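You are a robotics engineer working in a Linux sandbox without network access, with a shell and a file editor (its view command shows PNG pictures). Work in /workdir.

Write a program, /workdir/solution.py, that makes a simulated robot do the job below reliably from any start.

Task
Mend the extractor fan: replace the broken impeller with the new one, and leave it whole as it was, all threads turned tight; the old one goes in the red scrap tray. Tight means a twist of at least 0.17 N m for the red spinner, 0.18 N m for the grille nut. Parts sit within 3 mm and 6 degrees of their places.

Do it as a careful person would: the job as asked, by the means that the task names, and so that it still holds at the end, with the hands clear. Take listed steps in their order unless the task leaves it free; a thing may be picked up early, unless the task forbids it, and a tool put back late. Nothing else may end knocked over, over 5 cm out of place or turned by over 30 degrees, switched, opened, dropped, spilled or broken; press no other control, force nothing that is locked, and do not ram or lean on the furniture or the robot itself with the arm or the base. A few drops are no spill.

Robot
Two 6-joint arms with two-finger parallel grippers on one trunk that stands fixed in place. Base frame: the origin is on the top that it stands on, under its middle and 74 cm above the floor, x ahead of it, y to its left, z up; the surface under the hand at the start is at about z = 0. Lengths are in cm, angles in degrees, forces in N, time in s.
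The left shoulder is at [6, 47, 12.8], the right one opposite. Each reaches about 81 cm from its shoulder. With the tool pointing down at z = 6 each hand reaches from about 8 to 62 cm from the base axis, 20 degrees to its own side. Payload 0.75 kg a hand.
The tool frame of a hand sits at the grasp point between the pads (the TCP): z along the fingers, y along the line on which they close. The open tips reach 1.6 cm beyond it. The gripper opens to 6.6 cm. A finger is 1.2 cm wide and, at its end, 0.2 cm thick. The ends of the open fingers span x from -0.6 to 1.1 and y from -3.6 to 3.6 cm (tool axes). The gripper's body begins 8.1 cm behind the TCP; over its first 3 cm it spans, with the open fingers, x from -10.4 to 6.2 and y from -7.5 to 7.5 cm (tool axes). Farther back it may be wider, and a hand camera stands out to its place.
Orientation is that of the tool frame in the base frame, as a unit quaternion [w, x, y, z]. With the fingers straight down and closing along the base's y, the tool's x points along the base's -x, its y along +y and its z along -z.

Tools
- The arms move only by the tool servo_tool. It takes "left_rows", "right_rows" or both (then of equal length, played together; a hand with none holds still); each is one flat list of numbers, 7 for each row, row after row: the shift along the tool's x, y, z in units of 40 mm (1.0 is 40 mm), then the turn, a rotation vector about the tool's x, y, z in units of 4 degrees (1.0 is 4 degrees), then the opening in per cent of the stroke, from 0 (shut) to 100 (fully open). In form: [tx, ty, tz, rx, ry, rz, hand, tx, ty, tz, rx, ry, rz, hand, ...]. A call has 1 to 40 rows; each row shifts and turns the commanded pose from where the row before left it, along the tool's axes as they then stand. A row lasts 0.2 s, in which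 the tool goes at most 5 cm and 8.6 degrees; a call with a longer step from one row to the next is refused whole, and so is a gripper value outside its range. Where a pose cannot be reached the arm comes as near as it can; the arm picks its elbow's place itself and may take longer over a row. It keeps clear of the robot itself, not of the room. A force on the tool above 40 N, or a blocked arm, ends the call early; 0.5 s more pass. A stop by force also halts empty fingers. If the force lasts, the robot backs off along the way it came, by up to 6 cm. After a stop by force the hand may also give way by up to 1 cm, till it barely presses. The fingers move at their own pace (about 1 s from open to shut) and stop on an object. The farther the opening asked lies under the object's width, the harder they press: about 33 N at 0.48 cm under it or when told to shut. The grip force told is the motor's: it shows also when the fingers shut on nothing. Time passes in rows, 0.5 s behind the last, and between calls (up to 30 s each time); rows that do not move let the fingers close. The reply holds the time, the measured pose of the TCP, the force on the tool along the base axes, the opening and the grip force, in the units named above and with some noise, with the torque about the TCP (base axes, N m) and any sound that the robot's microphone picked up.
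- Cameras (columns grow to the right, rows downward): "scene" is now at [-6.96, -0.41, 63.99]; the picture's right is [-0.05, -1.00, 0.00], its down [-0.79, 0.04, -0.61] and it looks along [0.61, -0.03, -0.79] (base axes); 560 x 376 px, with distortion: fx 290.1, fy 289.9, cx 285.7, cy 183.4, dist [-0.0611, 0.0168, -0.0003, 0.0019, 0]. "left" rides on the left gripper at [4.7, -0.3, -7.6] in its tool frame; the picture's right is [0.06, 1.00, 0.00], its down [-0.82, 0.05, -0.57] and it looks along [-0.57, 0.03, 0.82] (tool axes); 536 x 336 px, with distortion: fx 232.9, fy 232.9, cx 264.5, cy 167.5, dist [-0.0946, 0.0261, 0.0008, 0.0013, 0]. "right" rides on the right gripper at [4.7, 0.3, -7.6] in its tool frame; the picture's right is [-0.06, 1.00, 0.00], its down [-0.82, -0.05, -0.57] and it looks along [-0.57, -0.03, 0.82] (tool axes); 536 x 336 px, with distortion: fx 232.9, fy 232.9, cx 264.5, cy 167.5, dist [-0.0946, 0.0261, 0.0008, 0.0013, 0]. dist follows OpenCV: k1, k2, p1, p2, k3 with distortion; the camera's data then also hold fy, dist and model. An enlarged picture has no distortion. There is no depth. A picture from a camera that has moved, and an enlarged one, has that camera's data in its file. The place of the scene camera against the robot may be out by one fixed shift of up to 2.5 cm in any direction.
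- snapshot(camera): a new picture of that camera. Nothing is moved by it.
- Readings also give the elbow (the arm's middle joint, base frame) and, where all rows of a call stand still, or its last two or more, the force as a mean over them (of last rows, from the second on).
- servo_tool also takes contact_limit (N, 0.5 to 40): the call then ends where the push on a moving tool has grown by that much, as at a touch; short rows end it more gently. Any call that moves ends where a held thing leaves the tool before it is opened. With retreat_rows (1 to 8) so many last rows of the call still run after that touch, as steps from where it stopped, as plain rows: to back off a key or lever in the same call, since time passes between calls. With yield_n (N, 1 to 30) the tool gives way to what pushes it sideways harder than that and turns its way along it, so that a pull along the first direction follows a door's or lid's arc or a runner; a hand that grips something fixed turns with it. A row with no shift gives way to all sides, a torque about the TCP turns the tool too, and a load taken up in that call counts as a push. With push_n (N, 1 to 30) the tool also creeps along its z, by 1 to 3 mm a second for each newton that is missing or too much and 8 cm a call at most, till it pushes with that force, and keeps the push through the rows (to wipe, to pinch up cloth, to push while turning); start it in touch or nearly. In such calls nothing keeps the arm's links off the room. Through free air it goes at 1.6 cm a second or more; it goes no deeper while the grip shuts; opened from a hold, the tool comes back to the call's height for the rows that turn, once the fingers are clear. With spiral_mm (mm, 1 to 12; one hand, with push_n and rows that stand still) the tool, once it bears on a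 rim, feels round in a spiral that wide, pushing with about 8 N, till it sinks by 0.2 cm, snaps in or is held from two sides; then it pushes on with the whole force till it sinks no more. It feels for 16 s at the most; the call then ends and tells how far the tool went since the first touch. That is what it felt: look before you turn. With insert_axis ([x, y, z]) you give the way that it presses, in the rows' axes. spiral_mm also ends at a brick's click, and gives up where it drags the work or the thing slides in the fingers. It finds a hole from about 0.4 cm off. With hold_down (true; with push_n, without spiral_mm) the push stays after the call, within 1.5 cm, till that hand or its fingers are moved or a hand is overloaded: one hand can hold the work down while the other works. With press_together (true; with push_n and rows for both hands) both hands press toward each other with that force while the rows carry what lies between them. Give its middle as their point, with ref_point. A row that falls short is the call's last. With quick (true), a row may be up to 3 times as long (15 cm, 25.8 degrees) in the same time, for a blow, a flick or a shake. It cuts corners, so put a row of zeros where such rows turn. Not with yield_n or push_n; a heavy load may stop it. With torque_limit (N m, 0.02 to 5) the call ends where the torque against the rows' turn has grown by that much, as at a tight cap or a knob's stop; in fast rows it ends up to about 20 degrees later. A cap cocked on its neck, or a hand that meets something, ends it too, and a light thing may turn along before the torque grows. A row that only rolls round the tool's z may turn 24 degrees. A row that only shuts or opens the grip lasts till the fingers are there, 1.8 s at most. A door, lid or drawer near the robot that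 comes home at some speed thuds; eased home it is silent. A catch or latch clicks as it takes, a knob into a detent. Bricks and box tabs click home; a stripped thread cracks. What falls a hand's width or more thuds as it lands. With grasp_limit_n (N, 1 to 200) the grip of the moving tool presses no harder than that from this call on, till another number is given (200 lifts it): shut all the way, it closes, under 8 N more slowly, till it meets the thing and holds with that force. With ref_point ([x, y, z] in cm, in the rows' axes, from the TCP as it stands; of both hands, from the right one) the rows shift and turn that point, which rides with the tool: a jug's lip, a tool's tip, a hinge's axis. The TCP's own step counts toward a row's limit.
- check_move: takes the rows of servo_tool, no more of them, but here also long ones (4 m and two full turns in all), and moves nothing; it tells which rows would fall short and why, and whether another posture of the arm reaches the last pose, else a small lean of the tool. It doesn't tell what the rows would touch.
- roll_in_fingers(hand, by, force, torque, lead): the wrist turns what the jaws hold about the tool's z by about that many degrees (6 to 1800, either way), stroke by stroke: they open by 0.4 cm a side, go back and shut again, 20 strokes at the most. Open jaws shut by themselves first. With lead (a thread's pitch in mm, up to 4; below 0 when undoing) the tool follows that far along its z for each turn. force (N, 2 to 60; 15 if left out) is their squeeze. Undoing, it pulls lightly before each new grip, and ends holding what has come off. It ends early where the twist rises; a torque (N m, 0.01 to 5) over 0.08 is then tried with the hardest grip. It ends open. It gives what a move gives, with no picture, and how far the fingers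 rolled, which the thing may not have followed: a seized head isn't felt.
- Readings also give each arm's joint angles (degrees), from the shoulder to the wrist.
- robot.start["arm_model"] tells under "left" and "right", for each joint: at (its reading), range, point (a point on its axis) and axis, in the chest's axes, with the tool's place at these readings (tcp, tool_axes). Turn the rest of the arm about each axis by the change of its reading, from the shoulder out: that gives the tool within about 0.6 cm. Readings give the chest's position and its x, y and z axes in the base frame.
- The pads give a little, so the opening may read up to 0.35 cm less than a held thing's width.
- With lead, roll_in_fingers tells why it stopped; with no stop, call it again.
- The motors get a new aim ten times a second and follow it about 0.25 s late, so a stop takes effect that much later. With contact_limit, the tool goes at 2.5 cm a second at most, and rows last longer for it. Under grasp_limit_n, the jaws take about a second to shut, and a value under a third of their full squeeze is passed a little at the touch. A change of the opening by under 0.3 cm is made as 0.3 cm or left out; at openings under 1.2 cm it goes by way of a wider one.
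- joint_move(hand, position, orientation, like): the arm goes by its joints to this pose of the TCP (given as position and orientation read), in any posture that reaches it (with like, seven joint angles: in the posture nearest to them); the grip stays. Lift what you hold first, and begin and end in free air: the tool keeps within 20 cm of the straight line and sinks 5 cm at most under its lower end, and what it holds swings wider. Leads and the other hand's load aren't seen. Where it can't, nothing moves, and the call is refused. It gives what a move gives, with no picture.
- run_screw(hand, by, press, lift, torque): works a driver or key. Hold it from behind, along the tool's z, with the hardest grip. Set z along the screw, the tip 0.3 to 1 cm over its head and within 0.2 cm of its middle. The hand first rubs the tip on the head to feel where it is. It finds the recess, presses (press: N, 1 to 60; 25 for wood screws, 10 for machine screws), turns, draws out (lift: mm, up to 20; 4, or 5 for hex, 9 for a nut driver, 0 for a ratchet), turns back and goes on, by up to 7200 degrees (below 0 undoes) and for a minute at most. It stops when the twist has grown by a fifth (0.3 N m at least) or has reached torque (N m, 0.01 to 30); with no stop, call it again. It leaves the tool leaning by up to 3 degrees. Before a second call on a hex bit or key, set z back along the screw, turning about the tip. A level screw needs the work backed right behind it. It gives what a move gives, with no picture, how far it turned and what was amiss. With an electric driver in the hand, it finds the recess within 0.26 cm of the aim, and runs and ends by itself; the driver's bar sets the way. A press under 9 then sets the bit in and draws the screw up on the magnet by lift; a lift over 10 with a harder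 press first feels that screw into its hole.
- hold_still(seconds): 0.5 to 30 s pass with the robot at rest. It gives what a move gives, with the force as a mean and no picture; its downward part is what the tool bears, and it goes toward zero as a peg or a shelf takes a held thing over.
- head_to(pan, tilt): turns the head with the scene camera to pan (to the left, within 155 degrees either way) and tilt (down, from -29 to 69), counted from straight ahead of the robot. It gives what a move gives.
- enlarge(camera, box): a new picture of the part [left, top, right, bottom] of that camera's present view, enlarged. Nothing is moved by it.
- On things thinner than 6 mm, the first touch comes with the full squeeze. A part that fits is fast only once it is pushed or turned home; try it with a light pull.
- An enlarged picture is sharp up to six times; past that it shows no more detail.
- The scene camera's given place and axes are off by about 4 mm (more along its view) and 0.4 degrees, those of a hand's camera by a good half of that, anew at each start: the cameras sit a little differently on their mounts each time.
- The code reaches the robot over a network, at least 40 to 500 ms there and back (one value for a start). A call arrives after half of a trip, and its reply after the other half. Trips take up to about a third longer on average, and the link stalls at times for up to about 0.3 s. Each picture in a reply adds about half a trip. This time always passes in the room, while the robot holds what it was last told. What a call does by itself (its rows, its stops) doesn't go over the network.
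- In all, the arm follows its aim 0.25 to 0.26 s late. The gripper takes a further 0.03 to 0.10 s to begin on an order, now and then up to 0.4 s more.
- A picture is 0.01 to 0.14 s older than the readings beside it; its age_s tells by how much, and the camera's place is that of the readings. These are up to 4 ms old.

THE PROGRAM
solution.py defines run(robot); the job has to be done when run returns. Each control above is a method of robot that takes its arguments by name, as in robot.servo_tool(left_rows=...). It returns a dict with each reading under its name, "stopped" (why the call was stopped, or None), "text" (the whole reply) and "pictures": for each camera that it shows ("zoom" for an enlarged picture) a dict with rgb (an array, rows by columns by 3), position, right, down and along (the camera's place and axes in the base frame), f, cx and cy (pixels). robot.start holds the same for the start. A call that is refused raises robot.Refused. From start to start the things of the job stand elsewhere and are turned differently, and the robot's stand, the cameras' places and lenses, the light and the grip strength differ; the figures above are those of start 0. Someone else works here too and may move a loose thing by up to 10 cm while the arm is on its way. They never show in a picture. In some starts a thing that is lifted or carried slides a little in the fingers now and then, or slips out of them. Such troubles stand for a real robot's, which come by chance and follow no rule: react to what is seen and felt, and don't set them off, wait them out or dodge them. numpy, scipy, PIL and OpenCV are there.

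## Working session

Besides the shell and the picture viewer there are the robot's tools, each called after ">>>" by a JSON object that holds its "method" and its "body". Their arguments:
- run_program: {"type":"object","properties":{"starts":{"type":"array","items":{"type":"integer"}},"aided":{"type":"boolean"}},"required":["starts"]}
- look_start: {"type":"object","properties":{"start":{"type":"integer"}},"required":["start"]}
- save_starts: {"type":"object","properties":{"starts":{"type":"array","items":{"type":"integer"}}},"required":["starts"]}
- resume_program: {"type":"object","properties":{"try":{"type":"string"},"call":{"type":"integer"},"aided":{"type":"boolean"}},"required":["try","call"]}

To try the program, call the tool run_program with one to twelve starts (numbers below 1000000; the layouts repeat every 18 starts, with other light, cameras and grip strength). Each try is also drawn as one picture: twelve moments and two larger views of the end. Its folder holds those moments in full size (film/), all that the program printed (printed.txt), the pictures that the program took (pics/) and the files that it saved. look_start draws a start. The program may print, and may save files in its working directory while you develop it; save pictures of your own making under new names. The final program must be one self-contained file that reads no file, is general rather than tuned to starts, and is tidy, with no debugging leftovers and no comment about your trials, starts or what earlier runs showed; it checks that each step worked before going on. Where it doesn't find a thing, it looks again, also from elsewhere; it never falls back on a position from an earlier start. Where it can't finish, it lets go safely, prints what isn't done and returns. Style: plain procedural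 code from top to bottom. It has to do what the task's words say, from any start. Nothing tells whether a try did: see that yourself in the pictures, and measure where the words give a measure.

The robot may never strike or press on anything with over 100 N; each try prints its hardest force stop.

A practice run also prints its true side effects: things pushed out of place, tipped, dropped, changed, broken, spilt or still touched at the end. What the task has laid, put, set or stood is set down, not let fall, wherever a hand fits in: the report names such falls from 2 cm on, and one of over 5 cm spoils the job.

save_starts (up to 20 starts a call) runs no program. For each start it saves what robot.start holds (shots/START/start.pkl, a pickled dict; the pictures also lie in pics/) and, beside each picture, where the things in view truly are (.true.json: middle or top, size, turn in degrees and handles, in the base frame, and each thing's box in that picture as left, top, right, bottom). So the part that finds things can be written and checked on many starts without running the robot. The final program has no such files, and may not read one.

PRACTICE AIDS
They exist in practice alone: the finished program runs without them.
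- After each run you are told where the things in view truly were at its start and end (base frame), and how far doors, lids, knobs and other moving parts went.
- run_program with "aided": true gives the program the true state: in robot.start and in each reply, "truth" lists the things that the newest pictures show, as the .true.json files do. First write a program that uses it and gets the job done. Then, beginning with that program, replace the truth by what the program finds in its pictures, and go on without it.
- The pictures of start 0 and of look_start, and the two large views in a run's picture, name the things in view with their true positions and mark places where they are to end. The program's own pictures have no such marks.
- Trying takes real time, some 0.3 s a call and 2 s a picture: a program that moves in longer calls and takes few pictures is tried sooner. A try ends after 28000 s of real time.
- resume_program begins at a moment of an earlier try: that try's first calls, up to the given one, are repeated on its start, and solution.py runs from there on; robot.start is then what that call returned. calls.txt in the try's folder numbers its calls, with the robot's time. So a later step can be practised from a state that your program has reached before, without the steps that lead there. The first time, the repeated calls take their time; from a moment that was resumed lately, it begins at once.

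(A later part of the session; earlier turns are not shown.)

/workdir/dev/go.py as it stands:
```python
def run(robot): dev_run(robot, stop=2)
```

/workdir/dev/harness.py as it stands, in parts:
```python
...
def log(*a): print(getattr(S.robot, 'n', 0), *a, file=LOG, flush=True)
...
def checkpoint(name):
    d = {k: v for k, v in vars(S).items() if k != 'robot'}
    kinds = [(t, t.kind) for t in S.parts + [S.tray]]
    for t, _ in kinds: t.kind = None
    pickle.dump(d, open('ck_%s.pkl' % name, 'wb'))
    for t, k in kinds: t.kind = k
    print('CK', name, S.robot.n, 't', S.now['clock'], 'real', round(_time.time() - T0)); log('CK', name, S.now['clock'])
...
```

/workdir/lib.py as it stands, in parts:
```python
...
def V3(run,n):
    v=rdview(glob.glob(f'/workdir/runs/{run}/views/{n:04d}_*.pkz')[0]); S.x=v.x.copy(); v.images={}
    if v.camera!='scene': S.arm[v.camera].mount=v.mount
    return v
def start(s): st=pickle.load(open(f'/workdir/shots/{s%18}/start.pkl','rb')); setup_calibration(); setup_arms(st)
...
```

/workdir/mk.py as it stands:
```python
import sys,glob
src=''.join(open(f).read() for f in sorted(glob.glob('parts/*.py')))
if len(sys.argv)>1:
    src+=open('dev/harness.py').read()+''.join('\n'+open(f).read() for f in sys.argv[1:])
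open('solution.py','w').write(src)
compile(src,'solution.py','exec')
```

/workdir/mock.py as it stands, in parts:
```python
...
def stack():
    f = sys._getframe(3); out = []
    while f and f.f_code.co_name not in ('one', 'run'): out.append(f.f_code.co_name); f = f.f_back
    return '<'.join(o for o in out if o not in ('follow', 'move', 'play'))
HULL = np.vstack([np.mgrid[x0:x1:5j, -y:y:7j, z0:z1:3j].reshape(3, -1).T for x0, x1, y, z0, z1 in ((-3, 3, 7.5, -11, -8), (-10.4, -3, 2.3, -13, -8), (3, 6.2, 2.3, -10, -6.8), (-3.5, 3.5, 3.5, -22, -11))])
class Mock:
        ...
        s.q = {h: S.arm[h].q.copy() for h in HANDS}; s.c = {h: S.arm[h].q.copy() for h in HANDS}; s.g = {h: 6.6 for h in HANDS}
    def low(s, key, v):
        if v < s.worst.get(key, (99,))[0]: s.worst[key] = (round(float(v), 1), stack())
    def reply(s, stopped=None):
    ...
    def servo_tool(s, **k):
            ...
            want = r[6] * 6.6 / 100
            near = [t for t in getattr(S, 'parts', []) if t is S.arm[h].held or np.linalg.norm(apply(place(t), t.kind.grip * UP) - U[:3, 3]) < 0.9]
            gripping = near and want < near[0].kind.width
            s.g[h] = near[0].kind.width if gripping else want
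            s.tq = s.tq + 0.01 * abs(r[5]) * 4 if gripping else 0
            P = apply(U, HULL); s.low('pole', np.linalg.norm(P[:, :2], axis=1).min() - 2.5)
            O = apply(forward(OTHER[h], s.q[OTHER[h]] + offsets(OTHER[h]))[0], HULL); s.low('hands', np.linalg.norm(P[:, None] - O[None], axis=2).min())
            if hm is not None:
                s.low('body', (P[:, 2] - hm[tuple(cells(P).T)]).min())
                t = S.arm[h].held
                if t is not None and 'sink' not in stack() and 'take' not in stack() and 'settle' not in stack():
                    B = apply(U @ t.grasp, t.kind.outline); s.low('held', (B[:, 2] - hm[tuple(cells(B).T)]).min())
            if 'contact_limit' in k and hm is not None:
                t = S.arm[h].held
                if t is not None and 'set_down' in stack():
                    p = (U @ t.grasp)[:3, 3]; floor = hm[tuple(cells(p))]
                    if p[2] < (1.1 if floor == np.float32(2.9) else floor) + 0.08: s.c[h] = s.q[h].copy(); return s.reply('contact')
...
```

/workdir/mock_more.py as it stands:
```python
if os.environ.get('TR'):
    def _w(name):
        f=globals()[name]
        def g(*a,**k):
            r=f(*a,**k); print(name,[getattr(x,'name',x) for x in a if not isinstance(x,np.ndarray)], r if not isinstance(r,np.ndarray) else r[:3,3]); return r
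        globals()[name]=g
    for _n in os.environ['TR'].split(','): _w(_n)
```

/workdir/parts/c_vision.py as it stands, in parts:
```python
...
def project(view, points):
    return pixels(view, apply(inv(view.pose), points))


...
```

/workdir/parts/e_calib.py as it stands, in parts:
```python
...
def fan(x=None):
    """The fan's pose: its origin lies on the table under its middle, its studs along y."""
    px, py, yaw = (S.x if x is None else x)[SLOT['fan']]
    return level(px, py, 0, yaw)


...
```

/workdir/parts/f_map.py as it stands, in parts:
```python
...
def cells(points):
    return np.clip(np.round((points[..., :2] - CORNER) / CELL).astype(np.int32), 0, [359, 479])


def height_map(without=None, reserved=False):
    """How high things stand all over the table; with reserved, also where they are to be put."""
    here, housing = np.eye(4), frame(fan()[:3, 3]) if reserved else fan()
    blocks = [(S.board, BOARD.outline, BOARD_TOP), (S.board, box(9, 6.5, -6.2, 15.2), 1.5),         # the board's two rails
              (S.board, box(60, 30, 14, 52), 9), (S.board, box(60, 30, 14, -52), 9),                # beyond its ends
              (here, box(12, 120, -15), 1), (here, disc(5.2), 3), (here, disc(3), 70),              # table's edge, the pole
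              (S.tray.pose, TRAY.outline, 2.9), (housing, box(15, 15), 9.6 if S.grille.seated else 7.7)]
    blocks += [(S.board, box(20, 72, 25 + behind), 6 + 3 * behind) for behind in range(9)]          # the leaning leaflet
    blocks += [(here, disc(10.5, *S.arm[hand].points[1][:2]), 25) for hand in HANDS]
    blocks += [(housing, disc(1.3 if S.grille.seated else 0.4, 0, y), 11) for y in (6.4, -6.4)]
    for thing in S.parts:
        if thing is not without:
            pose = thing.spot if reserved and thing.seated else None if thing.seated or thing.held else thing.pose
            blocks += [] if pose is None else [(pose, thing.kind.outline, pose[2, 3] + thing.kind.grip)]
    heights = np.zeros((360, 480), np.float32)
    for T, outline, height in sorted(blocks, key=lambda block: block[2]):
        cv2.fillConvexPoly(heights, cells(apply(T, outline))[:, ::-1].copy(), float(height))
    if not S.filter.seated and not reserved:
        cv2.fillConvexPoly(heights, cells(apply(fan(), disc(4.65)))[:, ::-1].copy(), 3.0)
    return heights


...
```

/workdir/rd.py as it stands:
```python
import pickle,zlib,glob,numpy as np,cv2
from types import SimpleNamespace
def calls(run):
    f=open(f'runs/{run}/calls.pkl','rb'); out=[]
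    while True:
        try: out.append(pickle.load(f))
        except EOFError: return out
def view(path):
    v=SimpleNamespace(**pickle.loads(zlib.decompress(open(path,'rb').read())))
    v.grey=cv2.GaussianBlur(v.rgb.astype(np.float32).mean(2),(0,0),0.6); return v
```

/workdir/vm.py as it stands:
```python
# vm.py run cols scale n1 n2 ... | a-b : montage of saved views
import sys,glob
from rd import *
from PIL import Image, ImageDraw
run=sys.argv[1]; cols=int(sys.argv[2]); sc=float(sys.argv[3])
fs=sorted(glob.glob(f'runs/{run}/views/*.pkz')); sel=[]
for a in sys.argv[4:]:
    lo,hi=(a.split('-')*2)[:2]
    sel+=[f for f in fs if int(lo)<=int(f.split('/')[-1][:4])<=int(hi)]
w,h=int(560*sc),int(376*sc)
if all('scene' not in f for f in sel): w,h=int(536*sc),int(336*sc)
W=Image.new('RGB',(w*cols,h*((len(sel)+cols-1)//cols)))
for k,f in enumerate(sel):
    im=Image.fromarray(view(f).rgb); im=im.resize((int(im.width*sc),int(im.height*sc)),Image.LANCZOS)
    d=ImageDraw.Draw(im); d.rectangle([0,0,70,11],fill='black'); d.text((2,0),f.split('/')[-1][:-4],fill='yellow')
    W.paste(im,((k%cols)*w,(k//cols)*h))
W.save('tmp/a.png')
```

```bash
cd /workdir && cat > tmp/r.py <<'E'
import sys; sys.path.insert(0,'/workdir')
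from lib import *
from scipy.optimize import least_squares
start(0); v=V3('018_start0',33)
for uv,z in (((155,53),26.5),((322,49),26.5),((172,168),0),((322,164),0)):
    print(least_squares(lambda p: project(v,np.r_[p,z])-uv,[40,0]).x)
E
python3 tmp/r.py
python3 - <<'E'
s=open('/workdir/mock.py').read()
s=s.replace("def low(s, key, v):","def low(s, key, v, at=''):").replace("(round(float(v), 1), stack())","(round(float(v), 1), stack() + str(at))")
s=s.replace("s.low('body', (P[:, 2] - hm[tuple(cells(P).T)]).min())","d = P[:, 2] - hm[tuple(cells(P).T)]; s.low('body', d.min(), (h, P[d.argmin()], HULL[d.argmin()], fan()[:2, 3]))")
open('/workdir/mock.py','w').write(s)
E
(OMP_NUM_THREADS=1 OPENBLAS_NUM_THREADS=1 python3 mock.py 1 14 2>&1 | cut -c1-400)
```

```text
[63.02 27.99]
[ 62.43 -13.14]
[48.42 28.84]
[ 47.98 -13.98]
1 ok calls 574 t 1352 pole=4.5 hands=3.5 j5=41.4 body=-5.4(sink<steady<tighten<install('right', array([46.8, -8.6, 15.6]), array([-10.4,  -2.3, -10.5]), array([31. ,  0.3]))) held=-0.6(set_down<carry<scrap)
14 ok calls 574 t 1357 pole=3.1 hands=3.5 j5=41.3 body=-3.5(travel<overlook<find<reach_round<take<carry<install('left', array([-1.1, 39.1, 21.5]), array([ 6.2,  0.8, -6.8]), array([22.5,  0.6]))) held=-0.6(set_down<carry<scrap)
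```

```bash
cd /workdir && sed -i 's/6 + 3 \* behind) for behind in range(9)\]          #/3 + 2 * behind) for behind in range(13)]         #/' parts/f_map.py && grep -n "leaflet" parts/f_map.py
echo "def run(robot): dev_run(robot)" > dev/go.py; python3 mk.py dev/go.py
```

```text
27:    blocks += [(S.board, box(20, 72, 25 + behind), 3 + 2 * behind) for behind in range(13)]         # the leaning leaflet
```

>>> {"method": "run_program", "body": {"starts": [0,14,1,7], "aided": true}}

```text
start 0: the program ran to its end; ended at 1997 s after 1177 calls; force stops 0; side effects: none; picture: runs/020_start0/film.png
truly, at the start (base frame, cm): extractor fan housing middle [35.6, 2.5, 5.8], turned -100.0 degrees; new impeller middle [28.0, -17.9, 2.0], turned -90.0 degrees; dust filter middle [35.6, 2.5, 8.2], turned -100.0 degrees; fan grille middle [35.6, 2.5, 9.2], turned -100.0 degrees; grille nut middle [36.7, 8.8, 10.3], turned -100.0 degrees; grille nut middle [34.5, -3.8, 10.3], turned -100.0 degrees; red scrap tray top [38.5, -28.8, 1.1], turned -90.0 degrees; red scrap tray middle [38.5, -28.8, 1.8], turned -90.0 degrees; grey work board middle [32.5, -1.8, 0.8], turned -90.0 degrees; leaflet middle [57.5, 7.5, 13.3], turned -90.0 degrees; orange t-shirt middle [38.3, 48.4, 3.8], its own corners (two of the hem, then the upper outer ends) [[32.3, 47.9, 0.5], [36.7, 48.2, 0.5], [41.5, 38.3, 0.5], [33.8, 55.9, 0.7]], the middle of its top edge [47.1, 47.3, 0.5], 21% lying open; white laundry tray middle [38.0, 47.5, 2.3], turned -90.0 degrees
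truly, at the end (base frame, cm): extractor fan housing middle [35.2, 3.8, 5.8], turned -103.0 degrees; dust filter middle [35.1, 3.8, 8.2], turned -101.0 degrees; fan grille middle [35.2, 3.7, 9.2], turned -103.0 degrees; grille nut middle [36.6, 10.0, 10.3], turned 71.0 degrees; grille nut middle [33.8, -2.5, 10.3], turned 3.0 degrees; broken impeller middle [38.1, -28.1, 2.4], turned 64.0 degrees; red scrap tray top [38.4, -28.8, 1.1], turned -90.0 degrees; red scrap tray middle [38.4, -28.8, 1.8], turned -90.0 degrees; orange t-shirt middle [38.3, 48.4, 3.8], its own corners (two of the hem, then the upper outer ends) [[32.3, 47.9, 0.5], [36.7, 48.2, 0.5], [41.5, 38.3, 0.5], [33.8, 55.9, 0.7]], the middle of its top edge [47.1, 47.3, 0.5], 21% lying open; white laundry tray middle [38.0, 47.5, 2.3], turned -90.0 degrees; grey work board middle [32.4, -1.8, 0.8], turned -90.0 degrees; purple towel middle [59.9, 43.8, 2.2], its own corners [[62.3, 54.2, 0.3], [55.3, 40.5, 0.3], [57.7, 29.6, 0.3], [68.5, 52.3, 0.3]], 23% lying open; leaflet middle [57.5, 7.5, 13.3], turned -90.0 degrees
CK 00 34 t 59.0 real 50
CK 01 153 t 276.1 real 255
CK 02 264 t 487.5 real 493
CK 03 285 t 527.4 real 530
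CK 04 305 t 566.5 real 574
CK 05 366 t 677.1 real 710
CK 06 427 t 776.4 real 801
CK 07 506 t 896.9 real 906
CK 08 615 t 1071.2 real 1144
CK 09 669 t 1146.5 real 1229
CK 10 704 t 1201.4 real 1286
CK 11 958 t 1621.7 real 1923
CK 12 1173 t 1987.4 real 2445
FINISHED 1996.2 real 2451

start 14: the program ran to its end; ended at 1377 s after 798 calls; force stops 0; side effects: none; picture: runs/020_start14/film.png
truly, at the start (base frame, cm): extractor fan housing middle [22.5, 0.6, 5.8], turned -74.0 degrees; new impeller middle [21.5, -15.0, 2.0], turned -90.0 degrees; dust filter middle [22.5, 0.6, 8.2], turned -74.0 degrees; fan grille middle [22.5, 0.6, 9.2], turned -74.0 degrees; grille nut middle [20.7, 6.7, 10.3], turned -74.0 degrees; grille nut middle [24.3, -5.5, 10.3], turned -74.0 degrees; red scrap tray top [31.9, -26.0, 1.1], turned -90.0 degrees; red scrap tray middle [31.9, -26.0, 1.8], turned -90.0 degrees; grey work board middle [26.1, 1.1, 0.8], turned -90.0 degrees; leaflet middle [52.5, 12.5, 13.3], turned -90.0 degrees
truly, at the end (base frame, cm): extractor fan housing middle [17.1, 6.2, 5.7], turned 19.0 degrees; dust filter middle [17.0, 6.1, 8.1], turned 22.0 degrees; fan grille middle [17.2, 6.2, 9.2], turned 18.0 degrees; grille nut middle [8.1, 27.4, 0.7], turned -131.0 degrees; grille nut middle [23.1, 8.3, 10.3], turned -29.0 degrees; broken impeller middle [31.8, -25.4, 2.4], turned 73.0 degrees; red scrap tray top [32.0, -25.9, 1.1], turned -90.0 degrees; red scrap tray middle [32.0, -25.9, 1.8], turned -90.0 degrees; grey work board middle [26.1, 1.1, 0.8], turned -90.0 degrees; leaflet middle [52.5, 12.5, 13.3], turned -90.0 degrees
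CK 00 34 t 64.4 real 53
CK 01 148 t 268.4 real 248
CK 02 275 t 502.7 real 500
CK 03 300 t 546.5 real 542
CK 04 322 t 585.9 real 587
CK 05 378 t 688.9 real 716
CK 06 407 t 738.9 real 765
CK 07 446 t 795.5 real 816
CK 08 543 t 959.3 real 1011
CK 09 577 t 1012.2 real 1072
CK 10 618 t 1073.2 real 1155
)[name](thing); S.k += 1; checkpoint('%02d' % S.k)
    ~~~~~~~~~~~~~~~^^^^^^^
  File "solution.py", line 1421, in install
    hand = carry(thing)
  File "solution.py", line 1173, in carry
    if not take(hand, thing):
           ~~~~^^^^^^^^^^^^^
  File "solution.py", line 1522, in g
    r = f(*a, **k)
  File "solution.py", line 1099, in take
    if not reach_round(hand, thing):
           ~~~~~~~~~~~^^^^^^^^^^^^^
  File "solution.py", line 1522, in g
    r = f(*a, **k)
  File "solution.py", line 1070, in reach_round
    find_fan(hand)
    ~~~~~~~~^^^^^^
  File "solution.py", line 951, in find_fan
    raise Trouble('the fan is not to be found')
<run_path>.Trouble: the fan is not to be found

start 1: the program ran to its end; ended at 1729 s after 972 calls; force stops 0; side effects: none; picture: runs/020_start1/film.png
truly, at the start (base frame, cm): extractor fan housing middle [31.0, 0.3, 5.8], turned -75.0 degrees; new impeller middle [22.1, -14.7, 2.0], turned -91.0 degrees; dust filter middle [31.0, 0.3, 8.2], turned -75.0 degrees; fan grille middle [31.0, 0.3, 9.2], turned -75.0 degrees; grille nut middle [29.4, 6.4, 10.3], turned -75.0 degrees; grille nut middle [32.7, -5.9, 10.3], turned -75.0 degrees; red scrap tray top [32.5, -25.8, 1.1], turned -91.0 degrees; red scrap tray middle [32.5, -25.8, 1.8], turned -91.0 degrees; grey work board middle [26.8, 1.3, 0.8], turned -91.0 degrees; leaflet middle [52.5, 12.5, 13.3], turned -90.0 degrees
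truly, at the end (base frame, cm): extractor fan housing middle [31.1, 0.1, 5.8], turned -86.0 degrees; dust filter middle [31.1, 0.1, 8.2], turned -83.0 degrees; fan grille middle [31.1, 0.2, 9.2], turned -87.0 degrees; grille nut middle [9.0, 26.8, 0.7], turned -147.0 degrees; grille nut middle [31.5, -6.3, 10.3], turned 100.0 degrees; broken impeller middle [32.4, -25.0, 2.4], turned 102.0 degrees; red scrap tray top [32.4, -25.9, 1.1], turned -91.0 degrees; red scrap tray middle [32.4, -25.9, 1.8], turned -91.0 degrees; grey work board middle [26.8, 1.2, 0.8], turned -91.0 degrees; white laundry tray middle [33.0, 52.5, 2.3], turned -90.0 degrees; orange t-shirt middle [33.3, 53.4, 3.8], its own corners (two of the hem, then the upper outer ends) [[27.4, 52.8, 0.5], [31.7, 53.2, 0.5], [36.5, 43.3, 0.5], [28.8, 60.9, 0.7]], the middle of its top edge [42.1, 52.3, 0.5], 21% lying open; leaflet middle [52.5, 12.5, 13.3], turned -90.0 degrees
CK 00 34 t 67.0 real 54
CK 01 148 t 288.2 real 258
CK 02 254 t 501.8 real 493
CK 03 277 t 546.7 real 536
CK 04 298 t 590.3 real 586
CK 05 373 t 733.8 real 740
CK 06 404 t 791.2 real 790
CK 07 447 t 859.0 real 851
CK 08 551 t 1040.8 real 1076
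CK 09 588 t 1099.5 real 1152
CK 10 628 t 1163.8 real 1218
CK 11 906 t 1626.1 real 1913
Traceback (most recent call last):
  File "solution.py", line 1550, in dev_run
    globals()[name](thing); S.k += 1; checkpoint('%02d' % S.k)
    ~~~~~~~~~~~~~~~^^^^^^^
  File "solution.py", line 1421, in install
    hand = carry(thing)
  File "solution.py", line 1182, in carry
    raise Trouble('the %s could not be brought to its place' % thing.name)
<run_path>.Trouble: the grille nut could not be brought to its place

start 7: the program ran to its end; ended at 2013 s after 1221 calls; force stops 0; side effects: none; picture: runs/020_start7/film.png
truly, at the start (base frame, cm): extractor fan housing middle [26.4, 9.6, 5.8], turned -116.0 degrees; new impeller middle [34.4, -10.3, 2.0], turned 156.0 degrees; dust filter middle [26.4, 9.6, 8.2], turned -116.0 degrees; fan grille middle [26.4, 9.6, 9.2], turned -116.0 degrees; grille nut middle [29.2, 15.4, 10.3], turned -116.0 degrees; grille nut middle [23.5, 3.9, 10.3], turned -116.0 degrees; red scrap tray top [33.5, -23.8, 1.1], turned -90.0 degrees; grey work board middle [27.5, 3.2, 0.8], turned -90.0 degrees; leaflet middle [52.5, 12.5, 13.3], turned -90.0 degrees; red scrap tray middle [33.5, -23.8, 1.8], turned -90.0 degrees; orange t-shirt middle [33.3, 53.4, 3.8], its own corners (two of the hem, then the upper outer ends) [[27.4, 52.8, 0.5], [31.7, 53.2, 0.5], [36.5, 43.3, 0.5], [28.8, 60.9, 0.7]], the middle of its top edge [42.1, 52.3, 0.5], 21% lying open; white laundry tray middle [33.0, 52.5, 2.3], turned -90.0 degrees
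truly, at the end (base frame, cm): extractor fan housing middle [26.0, 8.9, 5.8], turned -115.0 degrees; dust filter middle [26.1, 8.9, 8.2], turned -114.0 degrees; fan grille middle [26.0, 9.0, 9.2], turned -116.0 degrees; grille nut middle [28.7, 14.7, 10.3], turned 66.0 degrees; grille nut middle [23.3, 3.1, 10.3], turned -15.0 degrees; broken impeller middle [32.7, -24.2, 2.4], turned 35.0 degrees; red scrap tray top [33.5, -23.8, 1.1], turned -90.0 degrees; red scrap tray middle [33.5, -23.8, 1.8], turned -90.0 degrees; orange t-shirt middle [33.3, 53.4, 3.8], its own corners (two of the hem, then the upper outer ends) [[27.4, 52.8, 0.5], [31.7, 53.2, 0.5], [36.5, 43.3, 0.5], [28.8, 60.9, 0.7]], the middle of its top edge [42.1, 52.3, 0.5], 21% lying open; white laundry tray middle [33.0, 52.5, 2.3], turned -90.0 degrees; grey work board middle [27.5, 3.2, 0.8], turned -90.0 degrees; leaflet middle [52.5, 12.5, 13.3], turned -90.0 degrees; purple towel middle [54.9, 48.8, 2.2], its own corners [[57.3, 59.2, 0.3], [50.3, 45.5, 0.3], [52.7, 34.6, 0.3], [63.5, 57.3, 0.3]], 23% lying open
CK 00 34 t 61.3 real 52
CK 01 135 t 245.6 real 235
CK 02 245 t 447.3 real 458
CK 03 269 t 488.1 real 495
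CK 04 295 t 533.4 real 536
CK 05 351 t 636.3 real 665
CK 06 402 t 722.4 real 749
CK 07 466 t 817.7 real 836
CK 08 596 t 1023.9 real 1125
CK 09 676 t 1132.7 real 1257
CK 10 717 t 1192.5 real 1319
CK 11 965 t 1594.6 real 1989
CK 12 1199 t 1980.8 real 2548
FINISHED 2012.2 real 2574
```

```bash
cd /workdir; cat > lg.sh <<'E'
#!/bin/bash
# lg.sh run from to : compact log between step markers
awk -v a="$2" -v b="$3" '/=====/{k=$3} k!=""&&k>=a&&k<=b' runs/$1/log.txt | sed -e "s/np\.//g; s/'left', //; s/, /,/g; s/stopped in row \([0-9]*\) (\(left\|right\) hand): \(.\{25\}\).*/stop row \1 \3/; s/'T\[\([^']*\)\]'/T\1/; s/grille nut/nut/" | cut -c1-${W:-170}
E
chmod +x lg.sh; ./lg.sh 020_start14 10 10 | grep -v "settle (True" | head -150
```

```text
618 ===== 10 install nut
620 fit_fan (620,([1.0,0.81],[0.08,-0.06,0.02,-0.02,0.18,0.13],[21.9,0.39,-170.31]),Thous [21.9,0.2] z0.7 y100.0 t0)
622 fit_fan (622,([1.0,0.82],[-0.03,-0.02,0.01,-0.04,0.16,0.0],[21.92,0.38,-170.31]),Thous [21.9,0.2] z0.7 y100.0 t0)
624 fit_fan (624,([1.0,0.35],[-0.01,0.02,-0.07,0.08,0.05,0.02],[21.95,0.41,-170.29]),Thous [21.9,0.2] z0.7 y100.0 t0)
628 sink ([2.45,-0.07],[22.01,0.4,11.33,9.76,0.22],[0.4,-1.0,2.4])
628 reach_round ('grille',True,Tgril [22.0,0.2] z7.2 y100.0 t0)
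629 shut (True,1.72)
634 fit_fan (634,([1.0,0.35],[-0.11,0.18,0.01,0.03,0.09,0.45],[21.87,0.79,-179.3]),Thous [22.0,0.4] z0.7 y92.0 t0)
636 spy (636,'nut',2.5,True,[28.41,12.34,0.72,-0.0,0.0],Tgril [28.5,12.1] z0.7 y18.0 t0)
639 spy (639,'nut',1.5,True,[28.45,12.26,0.74,-0.0,0.0],Tgril [28.5,12.1] z0.7 y18.0 t0)
646 sink ([2.2,-0.06],[28.41,12.11,2.49,-102.11,0.34],[-0.2,-1.5,3.1])
647 reach_round ('nut',True,Tgril [28.5,12.1] z0.7 y18.0 t0)
648 shut (True,2.38)
649 take ('nut',True,Tgril [28.4,12.1] z2.0 y18.0 t0)
653 check_hold (True_,[-0.11,0.01,-1.73,0.1,0.06,-0.0],2.38,Tgril [22.1,6.9] z12.8 y81.0 t0,[22.05,7.15,12.91,-38.43,0.38])
654 fit_fan (654,([1.0,0.4],[-0.04,-0.07,-0.05,0.16,-0.15,-0.03],[21.85,0.71,-179.33]),Thous [22.0,0.4] z0.7 y92.0 t0)
661 sink ([1.24,0.24],[21.76,6.96,11.97,-38.36,0.21],[-0.7,-1.1,8.7])
664 mount ('nut',True,Tgril [21.8,6.8] z10.2 y77.0 t0)
666 fit_fan (666,([1.0,0.82],[0.05,0.11,0.01,-0.05,0.13,-0.34],[21.87,0.78,-179.65]),Thous [22.0,0.5] z0.7 y92.0 t0)
668 fit_fan (668,([0.98,0.53],[-0.03,-0.06,-0.01,0.19,-0.13,-0.01],[21.88,0.73,-179.65]),Thous [22.0,0.5] z0.7 y92.0 t0)
673 sink ([2.37,-0.2],[21.72,7.07,11.8,-38.26,0.22],[1.1,-0.7,2.0])
675 reach_round ('nut',True,Tgril [21.8,6.8] z10.2 y77.0 t0)
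677 fit_fan (677,([1.0,0.35],[-0.02,0.29,0.02,-0.06,-0.08,0.1],[21.84,0.99,-179.52]),Thous [22.0,0.5] z0.7 y92.0 t0)
677 measure_rise (None,0.6,Tgril [21.8,6.8] z10.2 y77.0 t0)
681 settle (False,[-0.01,0.1,0.06,0.15,0.36,0.3])
682 shut (True,2.48)
683 press (True,[21.69,7.31,11.95,83.65,0.17],[-1.0,2.1,-0.4])
687 fit_fan (687,([1.0,0.35],[-0.74,0.47,0.03,-0.05,-0.01,-11.01],[21.07,1.47,169.47]),Thous [21.2,1.0] z0.7 y81.0 t0)
687 measure_rise (None,0.51,Tgril [22.2,7.3] z10.1 y130.0 t0)
691 shut (True,2.48)
692 press (True,[22.22,7.77,11.94,84.27,0.12],[0.4,0.7,3.1])
696 fit_fan (696,([1.0,0.35],[0.11,0.45,0.02,-0.04,0.01,-5.21],[21.18,1.96,164.26]),Thous [21.3,1.7] z0.7 y76.0 t0)
696 measure_rise (0.42,0.43,Tgril [22.9,7.9] z10.0 y-179.0 t0)
700 settle (False,[-0.09,-0.02,-0.06,-0.01,-0.0,-0.15])
701 shut (True,2.48)
702 press (True,[22.92,8.05,11.84,84.96,0.13],[0.3,-1.0,1.7])
706 fit_fan (706,([1.0,0.35],[-0.03,0.08,-0.01,-0.04,-0.02,-0.77],[21.16,2.04,163.48]),Thous [21.3,1.8] z0.7 y75.0 t0)
706 measure_rise (0.28,0.34,Tgril [22.9,7.9] z9.9 y-128.0 t0)
710 shut (True,2.44)
711 press (True,[22.95,8.17,11.74,85.83,0.2],[1.6,-1.4,4.1])
715 fit_fan (715,([1.0,0.35],[0.08,0.09,0.02,-0.02,0.02,-0.45],[21.23,2.14,163.02]),Thous [21.4,1.8] z0.7 y74.0 t0)
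715 measure_rise (0.24,0.26,Tgril [23.1,8.0] z9.9 y-74.0 t0)
719 settle (False,[-0.07,0.04,-0.01,0.14,0.09,-0.29])
720 shut (True,2.31)
721 press (True,[23.04,8.29,11.67,85.52,0.16],[0.9,0.2,3.6])
725 fit_fan (725,([1.0,0.35],[0.03,0.17,0.02,-0.0,0.05,-1.68],[21.26,2.31,161.33]),Thous [21.4,2.0] z0.7 y73.0 t0)
725 measure_rise (0.17,0.17,Tgril [23.3,8.1] z9.8 y-22.0 t0)
729 settle (False,[0.03,-0.02,-0.01,0.11,-0.16,-0.05])
730 shut (True,2.31)
731 press (True,[23.29,8.34,11.62,86.13,0.32],[1.8,-2.4,4.6])
735 fit_fan (735,([1.0,0.33],[-0.2,0.21,0.0,0.02,0.04,-3.1],[21.07,2.53,158.22]),Thous [21.2,2.2] z0.7 y70.0 t0)
735 measure_rise (0.08,0.08,Tgril [23.4,8.2] z9.7 y27.0 t0)
737 shut (True,2.34)
738 press (True,[23.35,8.52,11.39,86.33,0.14],[1.5,0.3,-0.4])
742 fit_fan (742,([1.0,0.32],[0.01,0.22,-0.02,0.06,0.06,-0.42],[21.09,2.74,157.8]),Thous [21.2,2.4] z0.7 y69.0 t0)
742 measure_rise (-0.04,0.0,Tgril [23.5,8.4] z9.6 y74.0 t0)
745 shut (True,2.41)
746 press (True,[23.48,8.68,11.39,86.74,0.05],[1.0,-1.7,4.1])
747   !! stop row 10 the torque grew by the am
748 run_down ('nut',True,Tgril [23.1,8.3] z9.6 y-29.0 t0)
751 fit_fan ('right',751,None,Thous [17.1,6.1] z0.7 y20.0 t0)
756 sink ([1.6,0.63],[23.87,-0.46,10.65,19.7,51.0],[-0.7,-1.9,7.4])
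757 press (True,[23.87,-0.47,10.62,18.88,51.31],[0.9,-0.9,12.4])
758 felt_twist (0.07,-156.0,-1.61)
759 felt_twist (0.04,-152.0,-1.61)
760 felt_twist (0.08,-148.0,-1.69)
761 felt_twist (0.08,-144.0,-1.51)
762 fit_fan (762,None,Thous [17.1,6.1] z0.7 y20.0 t0)
765 felt_twist (0.08,-156.0,-1.62)
766 felt_twist (0.09,-152.0,-1.28)
767 felt_twist (0.1,-148.0,-1.6)
768 felt_twist (0.03,-144.0,-1.71)
769 fit_fan (769,None,Thous [17.1,6.1] z0.6 y20.0 t1)
772 felt_twist (0.08,-156.0,-1.5)
773 felt_twist (0.1,-152.0,-1.97)
774 felt_twist (0.05,-148.0,-1.91)
775 felt_twist (0.06,-144.0,-1.28)
776 fit_fan (776,None,Thous [17.2,6.1] z0.6 y20.0 t1)
779 felt_twist (0.08,-156.0,-1.5)
780 felt_twist (0.09,-152.0,-1.73)
781 felt_twist (0.06,-148.0,-1.59)
782 felt_twist (0.04,-144.0,-1.41)
783 fit_fan (783,None,Thous [17.2,6.1] z0.6 y20.0 t1)
787 tighten ('nut',False,Tgril [23.1,8.3] z9.6 y-29.0 t0)
789 fit_fan (789,None,Thous [17.1,6.2] z0.7 y19.0 t0)
789 fit_fan (789,None,Thous [17.1,6.2] z0.7 y19.0 t0)
791 fit_fan (791,None,Thous [17.1,6.2] z0.7 y19.0 t0)
791 fit_fan (791,None,Thous [17.1,6.2] z0.7 y19.0 t0)
793 fit_fan (793,None,Thous [17.1,6.2] z0.7 y19.0 t0)
793 fit_fan (793,None,Thous [17.1,6.2] z0.7 y19.0 t0)
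795 fit_fan (795,None,Thous [17.1,6.2] z0.7 y19.0 t0)
795 fit_fan (795,None,Thous [17.1,6.2] z0.7 y19.0 t0)
795 Traceback (most recent call last):
  File "solution.py",line 1550,in dev_run
    globals()[name](thing); S.k += 1; checkpoint('%02d' % S.k)
    ~~~~~~~~~~~~~~~^^^^^^^
  File "solution.py",line 1421,in install
    hand = carry(thing)
  File "solution.py",line 1173,in carry
    if not take(hand,thing):
           ~~~~^^^^^^^^^^^^^
  File "solution.py",line 1522,in g
    r = f(*a,**k)
  File "solution.py",line 1099,in take
    if not reach_round(hand,thing):
           ~~~~~~~~~~~^^^^^^^^^^^^^
  File "solution.py",line 1522,in g
    r = f(*a,**k)
  File "solution.py",line 1070,in reach_round
    find_fan(hand)
    ~~~~~~~~^^^^^^
  File "solution.py",line 951,in find_fan
    raise Trouble('the fan is not to be found')
<run_path>.Trouble: the fan is not to be found
```

```bash
cd /workdir && sed -n '675,698p' runs/020_start14/mycalls.txt | cut -c1-170; python3 vm.py 020_start14 3 1.0 653 654 677 687 696 706
```

```text
675 servo_tool 1156.4 {'left_rows': 2} [21.46, 6.66, 12.19] [-0.1, 0.8, 0.8] [-0.05, 0.02, -0.07] 3.8   follow
676 servo_tool 1158.3 {'left_rows': 6} [21.55, 6.69, 12.08] [2.5, -4.0, 0.6] [0.08, 0.03, -0.06] 3.8   roll
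677 snapshot None {'camera': 'left'}       view_past
678 servo_tool 1159.9 {'left_rows': 2} [21.29, 7.05, 12.08] [2.8, -6.6, 0.5] [0.06, -0.03, 0.05] 3.8   follow
679 servo_tool 1161.0 {'left_rows': 2} [21.34, 7.17, 12.05] [-1.7, 5.8, -0.7] [-0.05, -0.06, 0.07] 3.8   follow
680 servo_tool 1162.1 {'left_rows': 2} [21.44, 7.12, 12.11] [-2.9, 6.5, -1.1] [-0.05, 0.0, 0.04] 3.8   follow
681 servo_tool 1163.2 {'left_rows': 2} [21.41, 6.92, 12.13] [0.3, -0.1, -0.3] [0.08, 0.02, 0.1] 3.8   follow
682 servo_tool 1164.9 {'left_rows': 5} [21.36, 6.89, 12.15] [-0.1, 0.7, 0.2] [-0.12, -0.02, 0.04] 2.48   stay
683 servo_tool 1166.4 {'left_rows': 4} [21.33, 6.93, 12.15] [-1.0, 2.1, -0.4] [-0.12, -0.13, 0.02] 2.48   press
684 servo_tool 1170.1 {'left_rows': 15, 'torque_limit': 0.1} [21.6, 7.23, 12.06] [0.9, 1.2, 2.9] [-0.06, 0.07, 0.11] 2.48   roll
685 servo_tool 1171.4 {'left_rows': 3} [21.53, 7.15, 12.07] [0.4, 0.1, -0.9] [0.05, 0.04, 0.05] 3.76   stay
686 servo_tool 1175.2 {'left_rows': 15} [21.47, 7.0, 12.11] [1.5, -2.4, 0.3] [0.02, -0.03, -0.04] 3.76   roll
687 snapshot None {'camera': 'left'}       view_past
688 servo_tool 1176.7 {'left_rows': 2} [21.87, 7.3, 12.13] [3.3, -6.4, 0.0] [0.01, -0.04, 0.09] 3.76   follow
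689 servo_tool 1177.8 {'left_rows': 2} [21.78, 7.6, 11.87] [3.6, -6.0, 0.1] [0.04, 0.04, -0.08] 3.76   follow
690 servo_tool 1179.0 {'left_rows': 2} [21.95, 7.42, 12.14] [0.1, 3.8, -2.5] [-0.08, -0.02, -0.01] 3.76   follow
691 servo_tool 1180.6 {'left_rows': 5} [21.85, 7.38, 12.14] [0.1, 0.2, -0.1] [0.09, 0.21, -0.06] 2.48   stay
692 servo_tool 1182.1 {'left_rows': 4} [21.86, 7.38, 12.13] [0.4, 0.7, 3.1] [0.11, 0.02, 0.04] 2.48   press
693 servo_tool 1187.5 {'left_rows': 15, 'torque_limit': 0.1} [22.27, 7.81, 12.11] [1.5, 3.9, 3.2] [-0.02, -0.03, 0.08] 2.48   roll
694 servo_tool 1188.7 {'left_rows': 3} [22.06, 7.46, 12.13] [0.9, -0.8, 0.2] [0.02, 0.05, -0.04] 3.8   stay
695 servo_tool 1192.5 {'left_rows': 15} [22.01, 7.39, 12.15] [0.0, 1.7, -0.9] [0.0, -0.04, -0.06] 3.8   roll
696 snapshot None {'camera': 'left'}       view_past
697 servo_tool 1194.0 {'left_rows': 2} [22.58, 7.56, 12.17] [-0.2, -3.4, 0.7] [0.1, 0.01, 0.01] 3.8   follow
698 servo_tool 1195.1 {'left_rows': 2} [22.55, 7.62, 12.04] [1.2, -3.9, 0.6] [-0.08, -0.01, 0.06] 3.8   follow
```

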